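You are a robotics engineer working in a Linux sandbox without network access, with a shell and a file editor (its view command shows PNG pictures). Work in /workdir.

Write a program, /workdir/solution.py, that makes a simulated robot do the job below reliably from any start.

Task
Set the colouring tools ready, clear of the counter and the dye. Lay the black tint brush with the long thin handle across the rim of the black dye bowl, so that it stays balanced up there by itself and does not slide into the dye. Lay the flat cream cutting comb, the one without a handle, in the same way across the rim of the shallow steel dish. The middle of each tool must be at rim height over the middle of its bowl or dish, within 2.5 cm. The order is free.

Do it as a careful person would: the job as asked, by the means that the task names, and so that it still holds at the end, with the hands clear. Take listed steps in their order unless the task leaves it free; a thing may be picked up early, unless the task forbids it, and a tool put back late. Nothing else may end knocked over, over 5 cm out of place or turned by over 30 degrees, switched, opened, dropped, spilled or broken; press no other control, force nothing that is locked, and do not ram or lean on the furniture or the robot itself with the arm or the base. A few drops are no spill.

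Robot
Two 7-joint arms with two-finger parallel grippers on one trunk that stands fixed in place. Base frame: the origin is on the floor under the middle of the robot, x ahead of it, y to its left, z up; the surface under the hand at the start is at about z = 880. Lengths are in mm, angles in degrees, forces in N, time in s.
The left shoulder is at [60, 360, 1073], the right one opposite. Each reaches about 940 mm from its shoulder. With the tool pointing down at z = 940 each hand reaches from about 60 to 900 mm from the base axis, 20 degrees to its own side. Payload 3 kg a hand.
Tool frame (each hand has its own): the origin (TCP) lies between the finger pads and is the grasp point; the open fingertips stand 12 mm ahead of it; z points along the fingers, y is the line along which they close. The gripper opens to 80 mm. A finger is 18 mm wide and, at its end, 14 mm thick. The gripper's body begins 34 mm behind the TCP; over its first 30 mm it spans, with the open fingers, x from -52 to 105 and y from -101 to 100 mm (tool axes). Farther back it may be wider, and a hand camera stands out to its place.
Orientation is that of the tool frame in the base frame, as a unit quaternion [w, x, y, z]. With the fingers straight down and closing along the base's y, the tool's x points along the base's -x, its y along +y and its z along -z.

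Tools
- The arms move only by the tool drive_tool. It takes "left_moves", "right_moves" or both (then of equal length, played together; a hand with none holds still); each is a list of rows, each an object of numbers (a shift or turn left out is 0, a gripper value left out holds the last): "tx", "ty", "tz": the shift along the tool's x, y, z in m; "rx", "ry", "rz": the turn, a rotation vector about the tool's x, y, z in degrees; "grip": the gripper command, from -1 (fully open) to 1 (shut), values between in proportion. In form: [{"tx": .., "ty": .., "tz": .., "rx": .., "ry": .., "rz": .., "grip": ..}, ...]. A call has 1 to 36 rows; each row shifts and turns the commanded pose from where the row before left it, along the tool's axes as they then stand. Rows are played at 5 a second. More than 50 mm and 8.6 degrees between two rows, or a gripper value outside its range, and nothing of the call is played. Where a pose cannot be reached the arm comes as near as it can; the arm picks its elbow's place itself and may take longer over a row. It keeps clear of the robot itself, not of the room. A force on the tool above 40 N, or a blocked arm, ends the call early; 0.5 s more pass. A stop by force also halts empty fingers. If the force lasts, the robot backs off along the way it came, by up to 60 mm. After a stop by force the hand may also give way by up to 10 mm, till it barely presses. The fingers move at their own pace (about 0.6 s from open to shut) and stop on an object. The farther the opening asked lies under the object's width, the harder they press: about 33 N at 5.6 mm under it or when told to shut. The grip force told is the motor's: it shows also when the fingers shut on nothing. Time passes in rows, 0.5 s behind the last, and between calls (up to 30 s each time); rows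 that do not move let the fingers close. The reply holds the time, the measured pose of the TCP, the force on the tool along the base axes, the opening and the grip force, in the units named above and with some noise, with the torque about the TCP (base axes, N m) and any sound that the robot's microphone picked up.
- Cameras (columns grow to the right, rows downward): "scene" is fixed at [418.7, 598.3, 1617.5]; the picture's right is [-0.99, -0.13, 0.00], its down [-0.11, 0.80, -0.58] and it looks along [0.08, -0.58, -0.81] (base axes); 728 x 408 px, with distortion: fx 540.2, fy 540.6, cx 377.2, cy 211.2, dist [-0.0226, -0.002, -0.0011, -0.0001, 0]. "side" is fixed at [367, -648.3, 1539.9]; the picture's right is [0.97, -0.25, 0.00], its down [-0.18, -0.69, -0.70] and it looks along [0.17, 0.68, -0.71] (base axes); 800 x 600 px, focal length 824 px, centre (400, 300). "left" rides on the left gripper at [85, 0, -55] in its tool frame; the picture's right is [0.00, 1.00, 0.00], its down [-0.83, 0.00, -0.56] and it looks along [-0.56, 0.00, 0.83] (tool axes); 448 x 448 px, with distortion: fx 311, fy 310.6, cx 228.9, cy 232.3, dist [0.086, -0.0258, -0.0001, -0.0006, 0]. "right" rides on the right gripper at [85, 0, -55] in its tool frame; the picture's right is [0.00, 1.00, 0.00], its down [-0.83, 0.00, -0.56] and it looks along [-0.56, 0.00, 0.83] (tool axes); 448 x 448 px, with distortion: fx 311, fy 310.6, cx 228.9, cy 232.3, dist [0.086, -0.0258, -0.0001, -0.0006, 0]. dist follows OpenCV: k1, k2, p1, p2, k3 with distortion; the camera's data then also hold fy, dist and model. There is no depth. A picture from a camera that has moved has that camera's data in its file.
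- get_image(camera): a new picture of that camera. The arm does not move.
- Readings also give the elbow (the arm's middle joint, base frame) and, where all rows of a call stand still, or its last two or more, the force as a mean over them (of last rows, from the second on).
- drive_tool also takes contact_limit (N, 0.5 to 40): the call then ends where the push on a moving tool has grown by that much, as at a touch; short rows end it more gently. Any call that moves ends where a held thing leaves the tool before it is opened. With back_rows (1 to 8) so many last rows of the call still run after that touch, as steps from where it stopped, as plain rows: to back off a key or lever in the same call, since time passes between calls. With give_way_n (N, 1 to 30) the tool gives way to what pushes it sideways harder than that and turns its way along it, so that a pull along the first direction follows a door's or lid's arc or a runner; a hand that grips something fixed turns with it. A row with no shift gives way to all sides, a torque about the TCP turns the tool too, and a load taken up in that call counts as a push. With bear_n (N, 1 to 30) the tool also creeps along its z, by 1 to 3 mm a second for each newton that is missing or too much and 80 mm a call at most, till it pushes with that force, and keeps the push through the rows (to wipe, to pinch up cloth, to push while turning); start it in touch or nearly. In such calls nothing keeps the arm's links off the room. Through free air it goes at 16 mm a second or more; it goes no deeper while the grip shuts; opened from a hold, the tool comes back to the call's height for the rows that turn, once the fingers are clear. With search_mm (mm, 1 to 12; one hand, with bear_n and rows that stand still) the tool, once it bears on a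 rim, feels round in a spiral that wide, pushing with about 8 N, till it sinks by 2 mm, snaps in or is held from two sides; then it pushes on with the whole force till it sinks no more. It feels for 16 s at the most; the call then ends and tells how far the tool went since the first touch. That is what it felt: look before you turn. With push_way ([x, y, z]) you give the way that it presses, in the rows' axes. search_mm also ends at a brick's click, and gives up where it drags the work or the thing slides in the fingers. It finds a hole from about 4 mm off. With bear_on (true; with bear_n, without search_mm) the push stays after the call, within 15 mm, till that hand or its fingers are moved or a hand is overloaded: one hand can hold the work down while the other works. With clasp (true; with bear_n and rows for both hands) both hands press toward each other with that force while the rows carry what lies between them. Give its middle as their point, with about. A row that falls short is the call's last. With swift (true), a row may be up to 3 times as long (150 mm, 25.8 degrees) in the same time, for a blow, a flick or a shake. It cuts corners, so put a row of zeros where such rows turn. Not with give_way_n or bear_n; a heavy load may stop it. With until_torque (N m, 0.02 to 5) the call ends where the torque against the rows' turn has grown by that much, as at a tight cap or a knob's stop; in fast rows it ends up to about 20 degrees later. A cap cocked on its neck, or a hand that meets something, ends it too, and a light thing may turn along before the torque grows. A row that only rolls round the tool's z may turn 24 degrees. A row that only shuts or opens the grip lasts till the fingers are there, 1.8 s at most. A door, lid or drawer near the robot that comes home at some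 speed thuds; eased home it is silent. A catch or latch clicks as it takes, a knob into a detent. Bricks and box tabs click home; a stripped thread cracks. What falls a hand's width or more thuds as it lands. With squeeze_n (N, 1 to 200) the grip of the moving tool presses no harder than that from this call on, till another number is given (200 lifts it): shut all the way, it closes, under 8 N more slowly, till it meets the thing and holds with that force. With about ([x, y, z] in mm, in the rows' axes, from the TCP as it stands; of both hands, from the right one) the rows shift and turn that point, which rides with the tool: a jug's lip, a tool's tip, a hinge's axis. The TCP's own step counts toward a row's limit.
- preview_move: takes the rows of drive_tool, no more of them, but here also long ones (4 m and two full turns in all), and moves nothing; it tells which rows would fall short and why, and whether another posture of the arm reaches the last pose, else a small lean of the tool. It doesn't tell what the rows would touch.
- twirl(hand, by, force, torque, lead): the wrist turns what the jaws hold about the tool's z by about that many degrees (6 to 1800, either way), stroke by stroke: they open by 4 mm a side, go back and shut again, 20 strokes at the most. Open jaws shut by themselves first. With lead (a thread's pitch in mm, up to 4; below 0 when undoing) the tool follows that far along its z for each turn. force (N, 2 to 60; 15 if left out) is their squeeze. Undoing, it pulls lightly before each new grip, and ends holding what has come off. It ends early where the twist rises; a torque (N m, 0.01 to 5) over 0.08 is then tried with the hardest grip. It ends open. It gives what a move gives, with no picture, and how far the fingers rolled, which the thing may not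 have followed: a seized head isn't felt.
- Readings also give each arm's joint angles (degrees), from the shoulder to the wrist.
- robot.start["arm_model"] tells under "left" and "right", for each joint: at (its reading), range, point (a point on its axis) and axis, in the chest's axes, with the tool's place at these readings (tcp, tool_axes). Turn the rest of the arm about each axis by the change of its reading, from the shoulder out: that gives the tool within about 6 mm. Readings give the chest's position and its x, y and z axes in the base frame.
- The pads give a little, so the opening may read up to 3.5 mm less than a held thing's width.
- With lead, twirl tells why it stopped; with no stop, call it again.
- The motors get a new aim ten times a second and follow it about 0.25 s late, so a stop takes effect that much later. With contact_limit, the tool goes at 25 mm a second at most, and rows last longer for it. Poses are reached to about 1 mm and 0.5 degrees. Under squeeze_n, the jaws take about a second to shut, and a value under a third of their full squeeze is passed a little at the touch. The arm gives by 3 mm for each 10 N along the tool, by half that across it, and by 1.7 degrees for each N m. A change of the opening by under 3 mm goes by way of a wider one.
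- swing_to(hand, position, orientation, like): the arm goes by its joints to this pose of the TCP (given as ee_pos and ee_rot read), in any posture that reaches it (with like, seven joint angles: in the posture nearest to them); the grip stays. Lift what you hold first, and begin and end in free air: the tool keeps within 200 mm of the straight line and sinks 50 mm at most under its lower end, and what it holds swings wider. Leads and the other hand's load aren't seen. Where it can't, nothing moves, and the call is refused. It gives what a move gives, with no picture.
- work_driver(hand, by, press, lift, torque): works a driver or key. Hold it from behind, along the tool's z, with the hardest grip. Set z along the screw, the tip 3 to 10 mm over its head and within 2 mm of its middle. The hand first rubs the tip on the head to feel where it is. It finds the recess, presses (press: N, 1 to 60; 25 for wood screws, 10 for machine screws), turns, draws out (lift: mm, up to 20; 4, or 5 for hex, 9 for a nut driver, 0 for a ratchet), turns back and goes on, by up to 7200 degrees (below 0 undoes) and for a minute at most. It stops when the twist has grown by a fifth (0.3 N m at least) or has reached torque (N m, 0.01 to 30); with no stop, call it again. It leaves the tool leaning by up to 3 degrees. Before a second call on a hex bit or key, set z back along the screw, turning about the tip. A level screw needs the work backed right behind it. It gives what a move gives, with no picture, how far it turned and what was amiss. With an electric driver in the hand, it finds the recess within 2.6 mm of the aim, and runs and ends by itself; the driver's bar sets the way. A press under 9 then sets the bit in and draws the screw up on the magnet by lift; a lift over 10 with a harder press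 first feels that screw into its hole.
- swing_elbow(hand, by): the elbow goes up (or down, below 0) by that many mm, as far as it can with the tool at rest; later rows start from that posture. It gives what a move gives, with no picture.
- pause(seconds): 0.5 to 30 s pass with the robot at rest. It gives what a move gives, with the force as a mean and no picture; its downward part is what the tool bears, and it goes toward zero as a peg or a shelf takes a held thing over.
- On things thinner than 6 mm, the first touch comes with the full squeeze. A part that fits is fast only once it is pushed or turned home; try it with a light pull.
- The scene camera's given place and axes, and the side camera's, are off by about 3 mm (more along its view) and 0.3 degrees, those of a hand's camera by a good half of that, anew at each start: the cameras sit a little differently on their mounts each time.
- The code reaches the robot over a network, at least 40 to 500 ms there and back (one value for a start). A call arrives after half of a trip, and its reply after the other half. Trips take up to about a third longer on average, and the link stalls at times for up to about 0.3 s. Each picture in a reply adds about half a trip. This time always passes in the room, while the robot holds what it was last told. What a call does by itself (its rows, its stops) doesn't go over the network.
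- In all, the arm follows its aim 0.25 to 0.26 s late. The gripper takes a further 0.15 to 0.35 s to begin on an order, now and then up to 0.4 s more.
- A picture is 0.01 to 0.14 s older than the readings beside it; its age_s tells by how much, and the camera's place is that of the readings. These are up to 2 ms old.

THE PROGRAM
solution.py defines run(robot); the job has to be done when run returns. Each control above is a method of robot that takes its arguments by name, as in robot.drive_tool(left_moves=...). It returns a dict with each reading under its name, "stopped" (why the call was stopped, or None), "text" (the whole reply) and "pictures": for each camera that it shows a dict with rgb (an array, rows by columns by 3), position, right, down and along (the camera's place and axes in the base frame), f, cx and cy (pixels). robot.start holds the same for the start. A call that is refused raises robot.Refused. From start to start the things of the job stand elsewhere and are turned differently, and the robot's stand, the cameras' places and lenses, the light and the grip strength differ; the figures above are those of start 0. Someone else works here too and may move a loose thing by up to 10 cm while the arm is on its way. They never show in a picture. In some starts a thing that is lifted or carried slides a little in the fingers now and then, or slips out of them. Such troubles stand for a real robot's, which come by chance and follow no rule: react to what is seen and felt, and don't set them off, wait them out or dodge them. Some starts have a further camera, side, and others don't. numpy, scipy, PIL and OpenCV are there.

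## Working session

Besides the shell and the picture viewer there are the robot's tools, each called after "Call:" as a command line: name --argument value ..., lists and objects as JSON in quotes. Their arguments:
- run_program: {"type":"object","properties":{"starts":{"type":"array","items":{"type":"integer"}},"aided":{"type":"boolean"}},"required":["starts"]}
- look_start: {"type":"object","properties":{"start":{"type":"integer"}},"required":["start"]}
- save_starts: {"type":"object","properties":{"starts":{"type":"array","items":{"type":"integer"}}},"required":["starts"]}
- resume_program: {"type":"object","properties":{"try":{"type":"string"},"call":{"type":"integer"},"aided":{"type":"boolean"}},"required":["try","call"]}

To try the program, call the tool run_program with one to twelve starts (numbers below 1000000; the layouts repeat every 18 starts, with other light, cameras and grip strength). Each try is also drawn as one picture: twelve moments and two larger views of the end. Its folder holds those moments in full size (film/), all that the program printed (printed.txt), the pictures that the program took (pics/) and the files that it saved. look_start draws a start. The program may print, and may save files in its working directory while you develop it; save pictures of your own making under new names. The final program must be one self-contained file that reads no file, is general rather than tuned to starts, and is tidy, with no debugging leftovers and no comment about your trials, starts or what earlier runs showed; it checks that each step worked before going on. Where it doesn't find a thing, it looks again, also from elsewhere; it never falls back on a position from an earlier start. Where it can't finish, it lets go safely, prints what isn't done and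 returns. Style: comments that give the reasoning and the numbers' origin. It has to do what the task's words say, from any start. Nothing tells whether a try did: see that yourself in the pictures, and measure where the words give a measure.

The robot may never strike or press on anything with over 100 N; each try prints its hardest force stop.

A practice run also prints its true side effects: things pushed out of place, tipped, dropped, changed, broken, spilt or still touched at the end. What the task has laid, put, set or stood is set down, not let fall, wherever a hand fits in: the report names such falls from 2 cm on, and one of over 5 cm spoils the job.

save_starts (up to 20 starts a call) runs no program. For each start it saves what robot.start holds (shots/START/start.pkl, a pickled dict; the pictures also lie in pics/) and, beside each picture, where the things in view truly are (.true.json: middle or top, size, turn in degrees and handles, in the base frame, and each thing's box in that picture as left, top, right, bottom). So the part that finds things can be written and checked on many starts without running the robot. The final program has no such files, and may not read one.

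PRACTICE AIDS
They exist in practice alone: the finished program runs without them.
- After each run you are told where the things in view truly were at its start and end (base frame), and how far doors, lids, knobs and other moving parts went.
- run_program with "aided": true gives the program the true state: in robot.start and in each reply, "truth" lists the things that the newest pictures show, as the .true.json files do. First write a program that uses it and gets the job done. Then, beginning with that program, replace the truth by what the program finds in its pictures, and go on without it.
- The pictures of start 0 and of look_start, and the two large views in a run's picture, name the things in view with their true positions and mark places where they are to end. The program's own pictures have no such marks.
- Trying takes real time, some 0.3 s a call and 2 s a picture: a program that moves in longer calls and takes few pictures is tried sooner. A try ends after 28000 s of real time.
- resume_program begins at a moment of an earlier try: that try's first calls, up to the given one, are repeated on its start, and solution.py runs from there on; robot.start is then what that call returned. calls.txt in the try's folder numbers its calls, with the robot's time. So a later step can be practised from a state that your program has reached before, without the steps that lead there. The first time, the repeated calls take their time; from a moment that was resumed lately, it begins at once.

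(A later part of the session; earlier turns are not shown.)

Call:
run_program --starts '[57,61,70,71,67,44,45,46,47,48,50,51]' --aided true

```text
start 57: the program ran to its end; ended at 336 s after 184 calls; force stops 0; side effects: none; picture: runs/010_start57/film.png
truly, at the start (base frame, mm): tint brush middle [550.0, -180.0, 884.0], turned -90.0 degrees; tint bowl middle [680.0, -130.0, 908.0], turned -90.0 degrees; cutting comb middle [588.0, 283.0, 882.0], turned -78.0 degrees; coin dish middle [761.0, 36.0, 895.0], turned -11.0 degrees; pomade lid middle [729.0, 285.0, 1071.0], turned -90.0 degrees; pomade tin middle [729.0, 285.0, 1057.0], turned -90.0 degrees; lid middle [715.0, 204.0, 1004.0], turned -124.0 degrees; tin lid middle [735.0, 294.0, 1037.0], turned -122.0 degrees; hair spray can button middle [832.0, 167.0, 1149.0], slid to -0.0 (shut 0.0, open 3.0); alum stick middle [758.0, 338.0, 1056.0], turned -90.0 degrees; lotion bottle middle [715.0, 204.0, 944.0], turned -124.0 degrees; milk powder tin middle [735.0, 294.0, 959.0], turned -122.0 degrees; hair spray can middle [832.0, 167.0, 1010.0], turned -123.0 degrees; orange hair clip jaw middle [539.0, 102.0, 892.0], turned to -0.0 degrees (shut 0.0, open 30.0); handled comb middle [817.0, 343.0, 987.0], turned -30.0 degrees; lid middle [728.0, 436.0, 1010.0], turned -119.0 degrees
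truly, at the end (base frame, mm): tint brush middle [680.0, -132.0, 940.0], turned -90.0 degrees; tint bowl middle [680.0, -130.0, 908.0], turned -90.0 degrees; cutting comb middle [760.0, 35.0, 913.0], turned 25.0 degrees; coin dish middle [761.0, 36.0, 895.0], turned -11.0 degrees; pomade lid middle [729.0, 285.0, 1071.0], turned -90.0 degrees; pomade tin middle [729.0, 285.0, 1057.0], turned -90.0 degrees; lid middle [728.0, 436.0, 1010.0], turned -119.0 degrees; alum stick middle [758.0, 338.0, 1056.0], turned -90.0 degrees; tin lid middle [735.0, 294.0, 1037.0], turned -122.0 degrees; black hair clipper middle [550.0, 532.0, 900.0], turned -170.0 degrees; black hair clipper switch middle [541.0, 584.0, 920.0], slid to -0.0 (shut 0.0, open 9.0); lid middle [715.0, 204.0, 1004.0], turned -124.0 degrees; lamp plug middle [413.0, -418.0, 850.0], turned -90.0 degrees; power adapter middle [408.0, -364.0, 848.0], turned -90.0 degrees; clipper oil bottle middle [728.0, 436.0, 949.0], turned -119.0 degrees; milk powder tin middle [735.0, 294.0, 959.0], turned -122.0 degrees
truly, parts that move: hair spray can button slides from 0 (shut) to 3 (open) mm: -0 at the start, -0 to -0 on the way, -0 at the end; orange hair clip jaw turns from 0 (shut) to 30 (open) degrees: -0 at the start, -0 to -0 on the way, -0 at the end; power strip switch turns from -14 (shut) to 14 (open) degrees: 14 at the start, 14 to 14 on the way, 14 at the end; black hair clipper switch slides from 0 (shut) to 9 (open) mm: -0 at the start, -0 to -0 on the way, -0 at the end; black hair clipper taper lever turns from 0 (shut) to 50 (open) degrees: -0 at the start, -0 to -0 on the way, -0 at the end
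The cutting comb is not laid yet: it has been moved.

start 61: the program ran to its end; ended at 1410 s after 805 calls; force stops 0; side effects: tint brush lies in tint bowl, not on its rim; coin dish was pushed out of place; picture: runs/010_start61/film.png
truly, at the start (base frame, mm): tint brush middle [600.0, -180.0, 884.0], turned -90.0 degrees; tint bowl middle [730.0, -130.0, 908.0], turned -90.0 degrees; cutting comb middle [634.0, 260.0, 882.0], turned -78.0 degrees; coin dish middle [816.0, 47.0, 895.0], turned 92.0 degrees; pomade lid middle [779.0, 285.0, 1071.0], turned -90.0 degrees; pomade tin middle [779.0, 285.0, 1057.0], turned -90.0 degrees; lid middle [765.0, 204.0, 1004.0], turned -124.0 degrees; tin lid middle [785.0, 294.0, 1037.0], turned -122.0 degrees; alum stick middle [808.0, 338.0, 1056.0], turned -90.0 degrees; power strip switch middle [479.0, -267.0, 849.0], turned to 14.0 degrees (shut -14.0, open 14.0); lotion bottle middle [765.0, 204.0, 944.0], turned -124.0 degrees; power adapter middle [459.0, -364.0, 848.0], turned -90.0 degrees; phone charger middle [456.0, -307.0, 838.0], turned -90.0 degrees; orange hair clip jaw middle [589.0, 102.0, 892.0], turned to -0.0 degrees (shut 0.0, open 30.0); milk powder tin middle [785.0, 294.0, 959.0], turned -122.0 degrees; hair clip middle [590.0, 100.0, 881.0], turned -65.0 degrees
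truly, at the end (base frame, mm): tint brush middle [613.0, -303.0, 884.0], turned -104.0 degrees; tint bowl middle [730.0, -130.0, 908.0], turned -90.0 degrees; cutting comb middle [665.0, -300.0, 887.0], turned 34.0 degrees; coin dish middle [882.0, 77.0, 895.0], turned 59.0 degrees; hair spray can button middle [882.0, 168.0, 1149.0], slid to -0.0 (shut 0.0, open 3.0); lid middle [765.0, 204.0, 1004.0], turned -124.0 degrees; pomade lid middle [779.0, 285.0, 1071.0], turned -90.0 degrees; orange hair clip jaw middle [589.0, 102.0, 892.0], turned to -0.0 degrees (shut 0.0, open 30.0); pomade tin middle [779.0, 285.0, 1057.0], turned -90.0 degrees; hair clip middle [590.0, 100.0, 881.0], turned -65.0 degrees; tin lid middle [785.0, 294.0, 1037.0], turned -122.0 degrees; lotion bottle middle [765.0, 204.0, 944.0], turned -124.0 degrees; hair spray can middle [882.0, 168.0, 1010.0], turned -123.0 degrees; lamp plug middle [463.0, -418.0, 850.0], turned -90.0 degrees; power adapter middle [459.0, -364.0, 848.0], turned -90.0 degrees; alum stick middle [808.0, 338.0, 1056.0], turned -90.0 degrees
truly, parts that move: power strip switch turns from -14 (shut) to 14 (open) degrees: 14 at the start, 14 to 14 on the way, 14 at the end; orange hair clip jaw turns from 0 (shut) to 30 (open) degrees: -0 at the start, -0 to -0 on the way, -0 at the end; hair spray can button slides from 0 (shut) to 3 (open) mm: -0 at the start, -0 to -0 on the way, -0 at the end; black hair clipper taper lever turns from 0 (shut) to 50 (open) degrees: -0 at the start, -0 to -0 on the way, -0 at the end; black hair clipper switch slides from 0 (shut) to 9 (open) mm: -0 at the start, -0 to -0 on the way, -0 at the end; shallow plywood drawer slides from 0 (shut) to 260 (open) mm: 0 at the start,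 0 to 0 on the way, 0 at the end
The cutting comb is not laid yet: the left arm was stopped: stopped in row 16 (left hand): the held thing left the tool; the commanded pose is now the measured one.
The cutting comb is not laid yet: the left arm was stopped: stopped in row 1 (left hand): the held thing left the tool; the commanded pose is now the measured one.
The steel dish is no longer under the cutting comb, which is put aside.
The cutting comb is not laid yet: the right arm was stopped: stopped in row 7 (right hand): the held thing left the tool; the commanded pose is now the measured one.
The survey failed: the left arm fell short.
The survey failed: the left arm fell short.
The survey failed: the left arm fell short.
The survey failed: the left arm fell short.
The survey failed: the left arm fell short.
The survey failed: the left arm fell short.
The survey failed: the left arm fell short.
The survey failed: the left arm fell short.
Not done: the cutting comb is not seen to lie across the middle of the steel dish.
Not done: the tint brush is not seen to lie across the middle of the dye bowl.

start 70: the program ran to its end; ended at 615 s after 373 calls; force stops 0; side effects: none; picture: runs/010_start70/film.png
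truly, at the start (base frame, mm): tint brush middle [650.0, -280.0, 884.0], turned -90.0 degrees; tint bowl middle [780.0, -230.0, 908.0], turned -90.0 degrees; cutting comb middle [677.0, 188.0, 882.0], turned -78.0 degrees; coin dish middle [811.0, -3.0, 895.0], turned 179.0 degrees; power strip switch middle [529.0, -367.0, 849.0], turned to 14.0 degrees (shut -14.0, open 14.0); pomade lid middle [829.0, 185.0, 1071.0], turned -90.0 degrees; phone charger middle [506.0, -407.0, 838.0], turned -90.0 degrees; pomade tin middle [829.0, 185.0, 1057.0], turned -90.0 degrees; tin lid middle [835.0, 194.0, 1037.0], turned -122.0 degrees; power adapter middle [509.0, -464.0, 848.0], turned -90.0 degrees; alum stick middle [858.0, 238.0, 1056.0], turned -90.0 degrees; lid middle [815.0, 104.0, 1004.0], turned -124.0 degrees; lid middle [828.0, 336.0, 1010.0], turned -119.0 degrees; lamp plug middle [513.0, -518.0, 850.0], turned -90.0 degrees; black hair clipper taper lever middle [681.0, 414.0, 907.0], turned to -0.0 degrees (shut 0.0, open 50.0); orange hair clip jaw middle [639.0, 2.0, 892.0], turned to -0.0 degrees (shut 0.0, open 30.0)
truly, at the end (base frame, mm): tint brush middle [778.0, -229.0, 940.0], turned -85.0 degrees; tint bowl middle [780.0, -230.0, 908.0], turned -90.0 degrees; cutting comb middle [812.0, -5.0, 913.0], turned 175.0 degrees; coin dish middle [811.0, -3.0, 895.0], turned 179.0 degrees; black hair clipper middle [650.0, 432.0, 900.0], turned -170.0 degrees; black hair clipper taper lever middle [681.0, 414.0, 907.0], turned to -0.0 degrees (shut 0.0, open 50.0); power strip switch middle [529.0, -367.0, 849.0], turned to 14.0 degrees (shut -14.0, open 14.0); power adapter middle [509.0, -464.0, 848.0], turned -90.0 degrees; phone charger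 middle [506.0, -407.0, 838.0], turned -90.0 degrees; lamp plug middle [513.0, -518.0, 850.0], turned -90.0 degrees; lid middle [828.0, 336.0, 1010.0], turned -119.0 degrees; pomade lid middle [829.0, 185.0, 1071.0], turned -90.0 degrees; alum stick middle [858.0, 238.0, 1056.0], turned -90.0 degrees; pomade tin middle [829.0, 185.0, 1057.0], turned -90.0 degrees; tin lid middle [835.0, 194.0, 1037.0], turned -122.0 degrees; clipper oil bottle middle [828.0, 336.0, 949.0], turned -119.0 degrees
truly, parts that move: power strip switch turns from -14 (shut) to 14 (open) degrees: 14 at the start, 14 to 14 on the way, 14 at the end; black hair clipper taper lever turns from 0 (shut) to 50 (open) degrees: -0 at the start, -0 to -0 on the way, -0 at the end; orange hair clip jaw turns from 0 (shut) to 30 (open) degrees: -0 at the start, -0 to -0 on the way, -0 at the end; black hair clipper switch slides from 0 (shut) to 9 (open) mm: -0 at the start, -0 to -0 on the way, -0 at the end; hair spray can button slides from 0 (shut) to 3 (open) mm: -0 at the start, -0 to -0 on the way, -0 at the end; shallow plywood drawer slides from 0 (shut) to 260 (open) mm: 0 at the start, 0 to 0 on the way, 0 at the end
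The cutting comb is not laid yet: a finger came down on something.
The tint brush is not laid yet: the right arm was stopped: stopped in row 10 (right hand): the held thing left the tool; the commanded pose is now the measured one.
The tint brush is not laid yet: the right arm was stopped: stopped in row 10 (right hand): the held thing left the tool; the commanded pose is now the measured one.

start 71: the program ran to its end; ended at 290 s after 134 calls; force stops 0; side effects: none; picture: runs/010_start71/film.png
truly, at the start (base frame, mm): tint brush middle [650.0, -230.0, 884.0], turned -90.0 degrees; tint bowl middle [780.0, -180.0, 908.0], turned -90.0 degrees; cutting comb middle [652.0, 271.0, 882.0], turned -78.0 degrees; coin dish middle [848.0, -14.0, 895.0], turned 7.0 degrees; power strip switch middle [529.0, -317.0, 849.0], turned to 14.0 degrees (shut -14.0, open 14.0); phone charger middle [506.0, -357.0, 838.0], turned -90.0 degrees; pomade lid middle [829.0, 235.0, 1071.0], turned -90.0 degrees; pomade tin middle [829.0, 235.0, 1057.0], turned -90.0 degrees; power adapter middle [508.0, -414.0, 848.0], turned -90.0 degrees; tin lid middle [835.0, 244.0, 1037.0], turned -122.0 degrees; lid middle [815.0, 154.0, 1004.0], turned -124.0 degrees; alum stick middle [858.0, 288.0, 1056.0], turned -90.0 degrees; lamp plug middle [513.0, -468.0, 850.0], turned -90.0 degrees; lid middle [828.0, 386.0, 1010.0], turned -119.0 degrees; orange hair clip jaw middle [639.0, 52.0, 892.0], turned to -0.0 degrees (shut 0.0, open 30.0); hair clip middle [640.0, 50.0, 881.0], turned -65.0 degrees
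truly, at the end (base frame, mm): tint brush middle [778.0, -180.0, 940.0], turned -90.0 degrees; tint bowl middle [780.0, -180.0, 908.0], turned -90.0 degrees; cutting comb middle [848.0, -13.0, 913.0], turned -14.0 degrees; coin dish middle [848.0, -14.0, 895.0], turned 7.0 degrees; black hair clipper middle [650.0, 482.0, 900.0], turned -170.0 degrees; power adapter middle [508.0, -414.0, 848.0], turned -90.0 degrees; lamp plug middle [513.0, -468.0, 850.0], turned -90.0 degrees; black hair clipper taper lever middle [681.0, 464.0, 907.0], turned to -0.0 degrees (shut 0.0, open 50.0); power strip switch middle [529.0, -317.0, 849.0], turned to 14.0 degrees (shut -14.0, open 14.0); phone charger middle [506.0, -357.0, 838.0], turned -90.0 degrees; lid middle [828.0, 386.0, 1010.0], turned -119.0 degrees; pomade lid middle [829.0, 235.0, 1071.0], turned -90.0 degrees; pomade tin middle [829.0, 235.0, 1057.0], turned -90.0 degrees; alum stick middle [858.0, 288.0, 1056.0], turned -90.0 degrees; tin lid middle [835.0, 244.0, 1037.0], turned -122.0 degrees; clipper oil bottle middle [828.0, 386.0, 949.0], turned -119.0 degrees
truly, parts that move: power strip switch turns from -14 (shut) to 14 (open) degrees: 14 at the start, 14 to 14 on the way, 14 at the end; orange hair clip jaw turns from 0 (shut) to 30 (open) degrees: -0 at the start, -0 to -0 on the way, -0 at the end; black hair clipper taper lever turns from 0 (shut) to 50 (open) degrees: -0 at the start, -0 to -0 on the way, -0 at the end; black hair clipper switch slides from 0 (shut) to 9 (open) mm: -0 at the start, -0 to -0 on the way, -0 at the end; hair spray can button slides from 0 (shut) to 3 (open) mm: -0 at the start, -0 to -0 on the way, -0 at the end; shallow plywood drawer slides from 0 (shut) to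 260 (open) mm: 0 at the start, 0 to 0 on the way, 0 at the end

start 67: the program ran to its end; ended at 452 s after 279 calls; force stops 0; side effects: none; picture: runs/010_start67/film.png
truly, at the start (base frame, mm): tint brush middle [550.0, -280.0, 884.0], turned -90.0 degrees; tint bowl middle [680.0, -230.0, 908.0], turned -90.0 degrees; cutting comb middle [593.0, 195.0, 882.0], turned -78.0 degrees; coin dish middle [644.0, -19.0, 895.0], turned 87.0 degrees; pomade lid middle [729.0, 185.0, 1071.0], turned -90.0 degrees; pomade tin middle [729.0, 185.0, 1057.0], turned -90.0 degrees; lid middle [715.0, 104.0, 1004.0], turned -124.0 degrees; tin lid middle [735.0, 194.0, 1037.0], turned -122.0 degrees; hair spray can button middle [832.0, 68.0, 1149.0], slid to -0.0 (shut 0.0, open 3.0); alum stick middle [758.0, 238.0, 1056.0], turned -90.0 degrees; lotion bottle middle [715.0, 104.0, 944.0], turned -124.0 degrees; hair spray can middle [832.0, 68.0, 1010.0], turned -123.0 degrees; milk powder tin middle [735.0, 194.0, 959.0], turned -122.0 degrees; handled comb middle [817.0, 243.0, 987.0], turned -30.0 degrees; handled comb middle [840.0, 264.0, 1003.0], turned -33.0 degrees; lid middle [728.0, 336.0, 1010.0], turned -119.0 degrees
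truly, at the end (base frame, mm): tint brush middle [679.0, -230.0, 940.0], turned -89.0 degrees; tint bowl middle [680.0, -230.0, 908.0], turned -90.0 degrees; cutting comb middle [613.0, 272.0, 882.0], turned -78.0 degrees; coin dish middle [644.0, -19.0, 895.0], turned 87.0 degrees; black hair clipper middle [550.0, 432.0, 900.0], turned -170.0 degrees; lid middle [728.0, 336.0, 1010.0], turned -119.0 degrees; pomade lid middle [729.0, 185.0, 1071.0], turned -90.0 degrees; alum stick middle [758.0, 238.0, 1056.0], turned -90.0 degrees; pomade tin middle [729.0, 185.0, 1057.0], turned -90.0 degrees; power strip switch middle [429.0, -367.0, 849.0], turned to 14.0 degrees (shut -14.0, open 14.0); tin lid middle [735.0, 194.0, 1037.0], turned -122.0 degrees; clipper oil bottle middle [728.0, 336.0, 949.0], turned -119.0 degrees; power adapter middle [409.0, -464.0, 848.0], turned -90.0 degrees; phone charger middle [406.0, -407.0, 838.0], turned -90.0 degrees; lamp plug middle [413.0, -518.0, 850.0], turned -90.0 degrees; milk powder tin middle [735.0, 194.0, 959.0], turned -122.0 degrees
truly, parts that move: hair spray can button slides from 0 (shut) to 3 (open) mm: -0 at the start, -0 to -0 on the way, -0 at the end; power strip switch turns from -14 (shut) to 14 (open) degrees: 14 at the start, 14 to 14 on the way, 14 at the end; orange hair clip jaw turns from 0 (shut) to 30 (open) degrees: -0 at the start, -0 to -0 on the way, -0 at the end; black hair clipper taper lever turns from 0 (shut) to 50 (open) degrees: -0 at the start, -0 to -0 on the way, -0 at the end; black hair clipper switch slides from 0 (shut) to 9 (open) mm: -0 at the start, -0 to -0 on the way, -0 at the end; shallow plywood drawer slides from 0 (shut) to 260 (open) mm: 0 at the start, 0 to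 0 on the way, 0 at the end
The cutting comb is not laid yet: a finger came down on something.
The cutting comb is not laid yet: there is no clear grip on it.
The cutting comb is not laid yet: there is no clear grip on it.
The cutting comb is not laid yet: there is no clear grip on it.
The cutting comb is not laid yet: there is no clear grip on it.
The cutting comb is not laid yet: there is no clear grip on it.
Not done: the cutting comb is not seen to lie across the middle of the steel dish.

start 44: the program ran to its end; ended at 233 s after 145 calls; force stops 0; side effects: none; picture: runs/010_start44/film.png
truly, at the start (base frame, mm): tint brush middle [600.0, -230.0, 884.0], turned -90.0 degrees; tint bowl middle [730.0, -180.0, 908.0], turned -90.0 degrees; cutting comb middle [603.0, 258.0, 882.0], turned -78.0 degrees; coin dish middle [681.0, -9.0, 895.0], turned -90.0 degrees; pomade lid middle [779.0, 235.0, 1071.0], turned -90.0 degrees; pomade tin middle [779.0, 235.0, 1057.0], turned -90.0 degrees; lid middle [765.0, 154.0, 1004.0], turned -124.0 degrees; tin lid middle [785.0, 244.0, 1037.0], turned -122.0 degrees; alum stick middle [808.0, 288.0, 1056.0], turned -90.0 degrees; hair spray can button middle [882.0, 117.0, 1149.0], slid to -0.0 (shut 0.0, open 3.0); lotion bottle middle [765.0, 154.0, 944.0], turned -124.0 degrees; orange hair clip jaw middle [589.0, 52.0, 892.0], turned to -0.0 degrees (shut 0.0, open 30.0); hair clip middle [590.0, 50.0, 881.0], turned -65.0 degrees; milk powder tin middle [785.0, 244.0, 959.0], turned -122.0 degrees; power strip switch middle [479.0, -317.0, 849.0], turned to 14.0 degrees (shut -14.0, open 14.0); lid middle [778.0, 386.0, 1010.0], turned -119.0 degrees
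truly, at the end (base frame, mm): tint brush middle [732.0, -181.0, 940.0], turned -90.0 degrees; tint bowl middle [730.0, -180.0, 908.0], turned -90.0 degrees; cutting comb middle [683.0, -10.0, 913.0], turned -150.0 degrees; coin dish middle [681.0, -9.0, 895.0], turned -90.0 degrees; black hair clipper middle [600.0, 482.0, 900.0], turned -170.0 degrees; black hair clipper taper lever middle [631.0, 464.0, 907.0], turned to -0.0 degrees (shut 0.0, open 50.0); lid middle [778.0, 386.0, 1010.0], turned -119.0 degrees; power adapter middle [458.0, -414.0, 848.0], turned -90.0 degrees; lamp plug middle [463.0, -468.0, 850.0], turned -90.0 degrees; power strip switch middle [479.0, -317.0, 849.0], turned to 14.0 degrees (shut -14.0, open 14.0); pomade lid middle [779.0, 235.0, 1071.0], turned -90.0 degrees; phone charger middle [456.0, -357.0, 838.0], turned -90.0 degrees; pomade tin middle [779.0, 235.0, 1057.0], turned -90.0 degrees; alum stick middle [808.0, 288.0, 1056.0], turned -90.0 degrees; tin lid middle [785.0, 244.0, 1037.0], turned -122.0 degrees; clipper oil bottle middle [778.0, 386.0, 949.0], turned -119.0 degrees
truly, parts that move: hair spray can button slides from 0 (shut) to 3 (open) mm: -0 at the start, -0 to -0 on the way, -0 at the end; orange hair clip jaw turns from 0 (shut) to 30 (open) degrees: -0 at the start, -0 to -0 on the way, -0 at the end; power strip switch turns from -14 (shut) to 14 (open) degrees: 14 at the start, 14 to 14 on the way, 14 at the end; black hair clipper taper lever turns from 0 (shut) to 50 (open) degrees: -0 at the start, -0 to -0 on the way, -0 at the end; black hair clipper switch slides from 0 (shut) to 9 (open) mm: -0 at the start, -0 to -0 on the way, -0 at the end; shallow plywood drawer slides from 0 (shut)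 to 260 (open) mm: 0 at the start, 0 to 0 on the way, 0 at the end

start 45: the program ran to its end; ended at 479 s after 291 calls; force stops 0; side effects: none; picture: runs/010_start45/film.png
truly, at the start (base frame, mm): tint brush middle [600.0, -180.0, 884.0], turned -90.0 degrees; tint bowl middle [730.0, -130.0, 908.0], turned -90.0 degrees; cutting comb middle [604.0, 329.0, 882.0], turned -78.0 degrees; coin dish middle [726.0, 83.0, 895.0], turned 98.0 degrees; power strip switch middle [479.0, -267.0, 849.0], turned to 14.0 degrees (shut -14.0, open 14.0); pomade lid middle [779.0, 285.0, 1071.0], turned -90.0 degrees; power adapter middle [459.0, -364.0, 848.0], turned -90.0 degrees; phone charger middle [456.0, -307.0, 838.0], turned -90.0 degrees; pomade tin middle [779.0, 285.0, 1057.0], turned -90.0 degrees; orange hair clip jaw middle [589.0, 102.0, 892.0], turned to -0.0 degrees (shut 0.0, open 30.0); lid middle [765.0, 204.0, 1004.0], turned -124.0 degrees; lamp plug middle [463.0, -418.0, 850.0], turned -90.0 degrees; tin lid middle [785.0, 294.0, 1037.0], turned -122.0 degrees; hair clip middle [590.0, 100.0, 881.0], turned -65.0 degrees; alum stick middle [808.0, 338.0, 1056.0], turned -90.0 degrees; lotion bottle middle [765.0, 204.0, 944.0], turned -124.0 degrees
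truly, at the end (base frame, mm): tint brush middle [727.0, -131.0, 940.0], turned -90.0 degrees; tint bowl middle [730.0, -130.0, 908.0], turned -90.0 degrees; cutting comb middle [650.0, 247.0, 882.0], turned -78.0 degrees; coin dish middle [726.0, 83.0, 895.0], turned 98.0 degrees; pomade lid middle [779.0, 285.0, 1071.0], turned -90.0 degrees; black hair clipper taper lever middle [631.0, 514.0, 907.0], turned to -0.0 degrees (shut 0.0, open 50.0); black hair clipper middle [600.0, 532.0, 900.0], turned -170.0 degrees; pomade tin middle [779.0, 285.0, 1057.0], turned -90.0 degrees; lid middle [778.0, 436.0, 1010.0], turned -119.0 degrees; black hair clipper switch middle [590.0, 584.0, 920.0], slid to -0.0 (shut 0.0, open 9.0); lamp plug middle [463.0, -418.0, 850.0], turned -90.0 degrees; power adapter middle [459.0, -364.0, 848.0], turned -90.0 degrees; tin lid middle [785.0, 294.0, 1037.0], turned -122.0 degrees; alum stick middle [808.0, 338.0, 1056.0], turned -90.0 degrees; phone charger middle [456.0, -307.0, 838.0], turned -90.0 degrees; power strip switch middle [479.0, -267.0, 849.0], turned to 14.0 degrees (shut -14.0, open 14.0)
truly, parts that move: power strip switch turns from -14 (shut) to 14 (open) degrees: 14 at the start, 14 to 14 on the way, 14 at the end; orange hair clip jaw turns from 0 (shut) to 30 (open) degrees: -0 at the start, -0 to -0 on the way, -0 at the end; black hair clipper taper lever turns from 0 (shut) to 50 (open) degrees: -0 at the start, -0 to -0 on the way, -0 at the end; black hair clipper switch slides from 0 (shut) to 9 (open) mm: -0 at the start, -0 to -0 on the way, -0 at the end; hair spray can button slides from 0 (shut) to 3 (open) mm: -0 at the start, -0 to -0 on the way, -0 at the end; shallow plywood drawer slides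 from 0 (shut) to 260 (open) mm: 0 at the start, 0 to 0 on the way, 0 at the end
The cutting comb is not laid yet: it has been moved.
The cutting comb is not laid yet: there is no clear grip on it.
The cutting comb is not laid yet: there is no clear grip on it.
The cutting comb is not laid yet: there is no clear grip on it.
The cutting comb is not laid yet: there is no clear grip on it.
The cutting comb is not laid yet: there is no clear grip on it.
Not done: the cutting comb is not seen to lie across the middle of the steel dish.

start 46: the program ran to its end; ended at 224 s after 134 calls; force stops 0; side effects: none; picture: runs/010_start46/film.png
truly, at the start (base frame, mm): tint brush middle [600.0, -230.0, 884.0], turned -90.0 degrees; tint bowl middle [730.0, -180.0, 908.0], turned -90.0 degrees; cutting comb middle [534.0, 197.0, 882.0], turned -78.0 degrees; coin dish middle [716.0, -29.0, 895.0], turned 170.0 degrees; power strip switch middle [479.0, -317.0, 849.0], turned to 14.0 degrees (shut -14.0, open 14.0); phone charger middle [456.0, -357.0, 838.0], turned -90.0 degrees; pomade lid middle [779.0, 235.0, 1071.0], turned -90.0 degrees; orange hair clip jaw middle [589.0, 52.0, 892.0], turned to -0.0 degrees (shut 0.0, open 30.0); pomade tin middle [779.0, 235.0, 1057.0], turned -90.0 degrees; lid middle [765.0, 154.0, 1004.0], turned -124.0 degrees; hair clip middle [590.0, 50.0, 881.0], turned -65.0 degrees; tin lid middle [785.0, 244.0, 1037.0], turned -122.0 degrees; power adapter middle [459.0, -414.0, 848.0], turned -90.0 degrees; alum stick middle [808.0, 288.0, 1056.0], turned -90.0 degrees; lotion bottle middle [765.0, 154.0, 944.0], turned -124.0 degrees; lamp plug middle [463.0, -468.0, 850.0], turned -90.0 degrees
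truly, at the end (base frame, mm): tint brush middle [725.0, -177.0, 940.0], turned -76.0 degrees; tint bowl middle [730.0, -180.0, 908.0], turned -90.0 degrees; cutting comb middle [716.0, -28.0, 913.0], turned -14.0 degrees; coin dish middle [716.0, -29.0, 895.0], turned 170.0 degrees; black hair clipper middle [600.0, 482.0, 900.0], turned -170.0 degrees; black hair clipper taper lever middle [631.0, 464.0, 907.0], turned to -0.0 degrees (shut 0.0, open 50.0); power adapter middle [459.0, -414.0, 848.0], turned -90.0 degrees; pomade lid middle [779.0, 235.0, 1071.0], turned -90.0 degrees; lamp plug middle [463.0, -468.0, 850.0], turned -90.0 degrees; power strip switch middle [479.0, -317.0, 849.0], turned to 14.0 degrees (shut -14.0, open 14.0); pomade tin middle [779.0, 235.0, 1057.0], turned -90.0 degrees; phone charger middle [456.0, -357.0, 838.0], turned -90.0 degrees; alum stick middle [808.0, 288.0, 1056.0], turned -90.0 degrees; tin lid middle [785.0, 244.0, 1037.0], turned -122.0 degrees; clipper oil bottle middle [778.0, 386.0, 949.0], turned -119.0 degrees; lid middle [765.0, 154.0, 1004.0], turned -124.0 degrees
truly, parts that move: power strip switch turns from -14 (shut) to 14 (open) degrees: 14 at the start, 14 to 14 on the way, 14 at the end; orange hair clip jaw turns from 0 (shut) to 30 (open) degrees: -0 at the start, -0 to -0 on the way, -0 at the end; black hair clipper taper lever turns from 0 (shut) to 50 (open) degrees: -0 at the start, -0 to -0 on the way, -0 at the end; black hair clipper switch slides from 0 (shut) to 9 (open) mm: -0 at the start, -0 to -0 on the way, -0 at the end; hair spray can button slides from 0 (shut) to 3 (open) mm: -0 at the start, -0 to -0 on the way, -0 at the end; shallow plywood drawer slides from 0 (shut)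 to 260 (open) mm: 0 at the start, 0 to 0 on the way, 0 at the end

start 47: the program ran to its end; ended at 238 s after 141 calls; force stops 0; side effects: none; picture: runs/010_start47/film.png
truly, at the start (base frame, mm): tint brush middle [600.0, -230.0, 884.0], turned -90.0 degrees; tint bowl middle [730.0, -180.0, 908.0], turned -90.0 degrees; cutting comb middle [566.0, 276.0, 882.0], turned -78.0 degrees; coin dish middle [802.0, -20.0, 895.0], turned 121.0 degrees; pomade lid middle [779.0, 235.0, 1071.0], turned -90.0 degrees; pomade tin middle [779.0, 235.0, 1057.0], turned -90.0 degrees; tin lid middle [785.0, 244.0, 1037.0], turned -122.0 degrees; alum stick middle [808.0, 288.0, 1056.0], turned -90.0 degrees; lid middle [765.0, 154.0, 1004.0], turned -124.0 degrees; lid middle [778.0, 386.0, 1010.0], turned -119.0 degrees; milk powder tin middle [785.0, 244.0, 959.0], turned -122.0 degrees; lotion bottle middle [765.0, 154.0, 944.0], turned -124.0 degrees; handled comb middle [867.0, 293.0, 987.0], turned -30.0 degrees; clipper oil bottle middle [778.0, 386.0, 949.0], turned -119.0 degrees; hair spray can button middle [882.0, 117.0, 1149.0], slid to -0.0 (shut 0.0, open 3.0); handled comb middle [890.0, 314.0, 1003.0], turned -33.0 degrees
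truly, at the end (base frame, mm): tint brush middle [728.0, -183.0, 940.0], turned -90.0 degrees; tint bowl middle [730.0, -180.0, 908.0], turned -90.0 degrees; cutting comb middle [801.0, -20.0, 913.0], turned -155.0 degrees; coin dish middle [801.0, -20.0, 895.0], turned 120.0 degrees; black hair clipper middle [600.0, 482.0, 900.0], turned -170.0 degrees; black hair clipper taper lever middle [631.0, 464.0, 907.0], turned to -0.0 degrees (shut 0.0, open 50.0); lid middle [778.0, 386.0, 1010.0], turned -119.0 degrees; power adapter middle [458.0, -414.0, 848.0], turned -90.0 degrees; lamp plug middle [463.0, -468.0, 850.0], turned -90.0 degrees; pomade lid middle [779.0, 235.0, 1071.0], turned -90.0 degrees; power strip switch middle [479.0, -317.0, 849.0], turned to 14.0 degrees (shut -14.0, open 14.0); phone charger middle [456.0, -357.0, 838.0], turned -90.0 degrees; pomade tin middle [779.0, 235.0, 1057.0], turned -90.0 degrees; alum stick middle [808.0, 288.0, 1056.0], turned -90.0 degrees; tin lid middle [785.0, 244.0, 1037.0], turned -122.0 degrees; clipper oil bottle middle [778.0, 386.0, 949.0], turned -119.0 degrees
truly, parts that move: hair spray can button slides from 0 (shut) to 3 (open) mm: -0 at the start, -0 to -0 on the way, -0 at the end; power strip switch turns from -14 (shut) to 14 (open) degrees: 14 at the start, 14 to 14 on the way, 14 at the end; black hair clipper taper lever turns from 0 (shut) to 50 (open) degrees: -0 at the start, -0 to -0 on the way, -0 at the end; black hair clipper switch slides from 0 (shut) to 9 (open) mm: -0 at the start, -0 to -0 on the way, -0 at the end; orange hair clip jaw turns from 0 (shut) to 30 (open) degrees: -0 at the start, -0 to -0 on the way, -0 at the end; shallow plywood drawer slides from 0 (shut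) to 260 (open) mm: 0 at the start, 0 to 0 on the way, 0 at the end

start 48: the program ran to its end; ended at 244 s after 136 calls; force stops 0; side effects: none; picture: runs/010_start48/film.png
truly, at the start (base frame, mm): tint brush middle [600.0, -280.0, 884.0], turned -90.0 degrees; tint bowl middle [730.0, -230.0, 908.0], turned -90.0 degrees; cutting comb middle [604.0, 164.0, 882.0], turned -78.0 degrees; coin dish middle [733.0, -48.0, 895.0], turned 56.0 degrees; power strip switch middle [479.0, -367.0, 849.0], turned to 14.0 degrees (shut -14.0, open 14.0); phone charger middle [456.0, -407.0, 838.0], turned -90.0 degrees; pomade lid middle [779.0, 185.0, 1071.0], turned -90.0 degrees; pomade tin middle [779.0, 185.0, 1057.0], turned -90.0 degrees; lid middle [765.0, 104.0, 1004.0], turned -124.0 degrees; power adapter middle [459.0, -464.0, 848.0], turned -90.0 degrees; orange hair clip jaw middle [589.0, 2.0, 892.0], turned to -0.0 degrees (shut 0.0, open 30.0); tin lid middle [785.0, 194.0, 1037.0], turned -122.0 degrees; hair clip middle [590.0, 0.0, 881.0], turned -65.0 degrees; alum stick middle [808.0, 238.0, 1056.0], turned -90.0 degrees; lamp plug middle [463.0, -518.0, 850.0], turned -90.0 degrees; lotion bottle middle [765.0, 104.0, 944.0], turned -124.0 degrees
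truly, at the end (base frame, mm): tint brush middle [728.0, -230.0, 940.0], turned -90.0 degrees; tint bowl middle [730.0, -230.0, 908.0], turned -90.0 degrees; cutting comb middle [731.0, -51.0, 913.0], turned -15.0 degrees; coin dish middle [732.0, -48.0, 895.0], turned 56.0 degrees; black hair clipper middle [600.0, 432.0, 900.0], turned -170.0 degrees; black hair clipper taper lever middle [631.0, 414.0, 907.0], turned to -0.0 degrees (shut 0.0, open 50.0); power strip switch middle [479.0, -367.0, 849.0], turned to 14.0 degrees (shut -14.0, open 14.0); lid middle [778.0, 336.0, 1010.0], turned -119.0 degrees; power adapter middle [459.0, -464.0, 848.0], turned -90.0 degrees; phone charger middle [456.0, -407.0, 838.0], turned -90.0 degrees; lamp plug middle [463.0, -518.0, 850.0], turned -90.0 degrees; pomade lid middle [779.0, 185.0, 1071.0], turned -90.0 degrees; alum stick middle [808.0, 238.0, 1056.0], turned -90.0 degrees; pomade tin middle [779.0, 185.0, 1057.0], turned -90.0 degrees; tin lid middle [785.0, 194.0, 1037.0], turned -122.0 degrees; clipper oil bottle middle [778.0, 336.0, 949.0], turned -119.0 degrees
truly, parts that move: power strip switch turns from -14 (shut) to 14 (open) degrees: 14 at the start, 14 to 14 on the way, 14 at the end; orange hair clip jaw turns from 0 (shut) to 30 (open) degrees: -0 at the start, -0 to -0 on the way, -0 at the end; black hair clipper taper lever turns from 0 (shut) to 50 (open) degrees: -0 at the start, -0 to -0 on the way, -0 at the end; black hair clipper switch slides from 0 (shut) to 9 (open) mm: -0 at the start, -0 to -0 on the way, -0 at the end; hair spray can button slides from 0 (shut) to 3 (open) mm: -0 at the start, -0 to -0 on the way, -0 at the end; shallow plywood drawer slides from 0 (shut) to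 260 (open) mm: 0 at the start, 0 to 0 on the way, 0 at the end

start 50: the program ran to its end; ended at 330 s after 178 calls; force stops 0; side effects: none; picture: runs/010_start50/film.png
truly, at the start (base frame, mm): tint brush middle [650.0, -180.0, 884.0], turned -90.0 degrees; tint bowl middle [780.0, -130.0, 908.0], turned -90.0 degrees; cutting comb middle [620.0, 326.0, 882.0], turned -78.0 degrees; coin dish middle [775.0, 87.0, 895.0], turned 164.0 degrees; pomade lid middle [829.0, 285.0, 1071.0], turned -90.0 degrees; pomade tin middle [829.0, 285.0, 1057.0], turned -90.0 degrees; tin lid middle [835.0, 294.0, 1037.0], turned -122.0 degrees; alum stick middle [858.0, 338.0, 1056.0], turned -90.0 degrees; lid middle [828.0, 436.0, 1010.0], turned -119.0 degrees; lid middle [815.0, 204.0, 1004.0], turned -124.0 degrees; power strip switch middle [529.0, -267.0, 849.0], turned to 14.0 degrees (shut -14.0, open 14.0); milk powder tin middle [835.0, 294.0, 959.0], turned -122.0 degrees; black hair clipper taper lever middle [681.0, 514.0, 907.0], turned to -0.0 degrees (shut 0.0, open 50.0); lotion bottle middle [815.0, 204.0, 944.0], turned -124.0 degrees; clipper oil bottle middle [828.0, 436.0, 949.0], turned -119.0 degrees; black hair clipper middle [650.0, 532.0, 900.0], turned -170.0 degrees
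truly, at the end (base frame, mm): tint brush middle [779.0, -131.0, 940.0], turned -90.0 degrees; tint bowl middle [780.0, -130.0, 908.0], turned -90.0 degrees; cutting comb middle [772.0, 83.0, 913.0], turned -170.0 degrees; coin dish middle [775.0, 87.0, 895.0], turned 164.0 degrees; lamp plug middle [513.0, -418.0, 850.0], turned -90.0 degrees; power adapter middle [508.0, -364.0, 848.0], turned -90.0 degrees; black hair clipper middle [650.0, 532.0, 900.0], turned -170.0 degrees; black hair clipper switch middle [641.0, 584.0, 920.0], slid to -0.0 (shut 0.0, open 9.0); black hair clipper taper lever middle [681.0, 514.0, 907.0], turned to -0.0 degrees (shut 0.0, open 50.0); phone charger middle [506.0, -307.0, 838.0], turned -90.0 degrees; power strip switch middle [529.0, -267.0, 849.0], turned to 14.0 degrees (shut -14.0, open 14.0); pomade lid middle [829.0, 285.0, 1071.0], turned -90.0 degrees; pomade tin middle [829.0, 285.0, 1057.0], turned -90.0 degrees; lid middle [828.0, 436.0, 1010.0], turned -119.0 degrees; tin lid middle [835.0, 294.0, 1037.0], turned -122.0 degrees; alum stick middle [858.0, 338.0, 1056.0], turned -90.0 degrees
truly, parts that move: power strip switch turns from -14 (shut) to 14 (open) degrees: 14 at the start, 14 to 14 on the way, 14 at the end; black hair clipper taper lever turns from 0 (shut) to 50 (open) degrees: -0 at the start, -0 to -0 on the way, -0 at the end; black hair clipper switch slides from 0 (shut) to 9 (open) mm: -0 at the start, -0 to -0 on the way, -0 at the end; orange hair clip jaw turns from 0 (shut) to 30 (open) degrees: -0 at the start, -0 to -0 on the way, -0 at the end; hair spray can button slides from 0 (shut) to 3 (open) mm: -0 at the start, -0 to -0 on the way, -0 at the end; shallow plywood drawer slides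 from 0 (shut) to 260 (open) mm: 0 at the start, 0 to 0 on the way, 0 at the end
The cutting comb is not laid yet: a finger came down on something.

start 51: the program ran to its end; ended at 369 s after 183 calls; force stops 0; side effects: none; picture: runs/010_start51/film.png
truly, at the start (base frame, mm): tint brush middle [600.0, -230.0, 884.0], turned -90.0 degrees; tint bowl middle [730.0, -180.0, 908.0], turned -90.0 degrees; cutting comb middle [624.0, 261.0, 882.0], turned -78.0 degrees; coin dish middle [677.0, 38.0, 895.0], turned -92.0 degrees; pomade lid middle [779.0, 235.0, 1071.0], turned -90.0 degrees; pomade tin middle [779.0, 235.0, 1057.0], turned -90.0 degrees; tin lid middle [785.0, 244.0, 1037.0], turned -122.0 degrees; alum stick middle [808.0, 288.0, 1056.0], turned -90.0 degrees; lid middle [765.0, 154.0, 1004.0], turned -124.0 degrees; power strip switch middle [479.0, -317.0, 849.0], turned to 14.0 degrees (shut -14.0, open 14.0); phone charger middle [456.0, -357.0, 838.0], turned -90.0 degrees; lid middle [778.0, 386.0, 1010.0], turned -119.0 degrees; power adapter middle [458.0, -414.0, 848.0], turned -90.0 degrees; milk powder tin middle [785.0, 244.0, 959.0], turned -122.0 degrees; lotion bottle middle [765.0, 154.0, 944.0], turned -124.0 degrees; lamp plug middle [463.0, -468.0, 850.0], turned -90.0 degrees
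truly, at the end (base frame, mm): tint brush middle [730.0, -182.0, 940.0], turned -90.0 degrees; tint bowl middle [730.0, -180.0, 908.0], turned -90.0 degrees; cutting comb middle [678.0, 36.0, 913.0], turned -74.0 degrees; coin dish middle [677.0, 38.0, 895.0], turned -92.0 degrees; black hair clipper middle [600.0, 482.0, 900.0], turned -170.0 degrees; black hair clipper taper lever middle [631.0, 464.0, 907.0], turned to -0.0 degrees (shut 0.0, open 50.0); lid middle [778.0, 386.0, 1010.0], turned -119.0 degrees; power adapter middle [458.0, -414.0, 848.0], turned -90.0 degrees; lamp plug middle [463.0, -468.0, 850.0], turned -90.0 degrees; pomade lid middle [779.0, 235.0, 1071.0], turned -90.0 degrees; power strip switch middle [479.0, -317.0, 849.0], turned to 14.0 degrees (shut -14.0, open 14.0); phone charger middle [456.0, -357.0, 838.0], turned -90.0 degrees; pomade tin middle [779.0, 235.0, 1057.0], turned -90.0 degrees; alum stick middle [808.0, 288.0, 1056.0], turned -90.0 degrees; tin lid middle [785.0, 244.0, 1037.0], turned -122.0 degrees; clipper oil bottle middle [778.0, 386.0, 949.0], turned -119.0 degrees
truly, parts that move: power strip switch turns from -14 (shut) to 14 (open) degrees: 14 at the start, 14 to 14 on the way, 14 at the end; black hair clipper taper lever turns from 0 (shut) to 50 (open) degrees: -0 at the start, -0 to -0 on the way, -0 at the end; black hair clipper switch slides from 0 (shut) to 9 (open) mm: -0 at the start, -0 to -0 on the way, -0 at the end; hair spray can button slides from 0 (shut) to 3 (open) mm: -0 at the start, -0 to -0 on the way, -0 at the end; orange hair clip jaw turns from 0 (shut) to 30 (open) degrees: -0 at the start, -0 to -0 on the way, -0 at the end; shallow plywood drawer slides from 0 (shut) to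 260 (open) mm: 0 at the start, 0 to 0 on the way, 0 at the end
The cutting comb is not laid yet: it has been moved.
```

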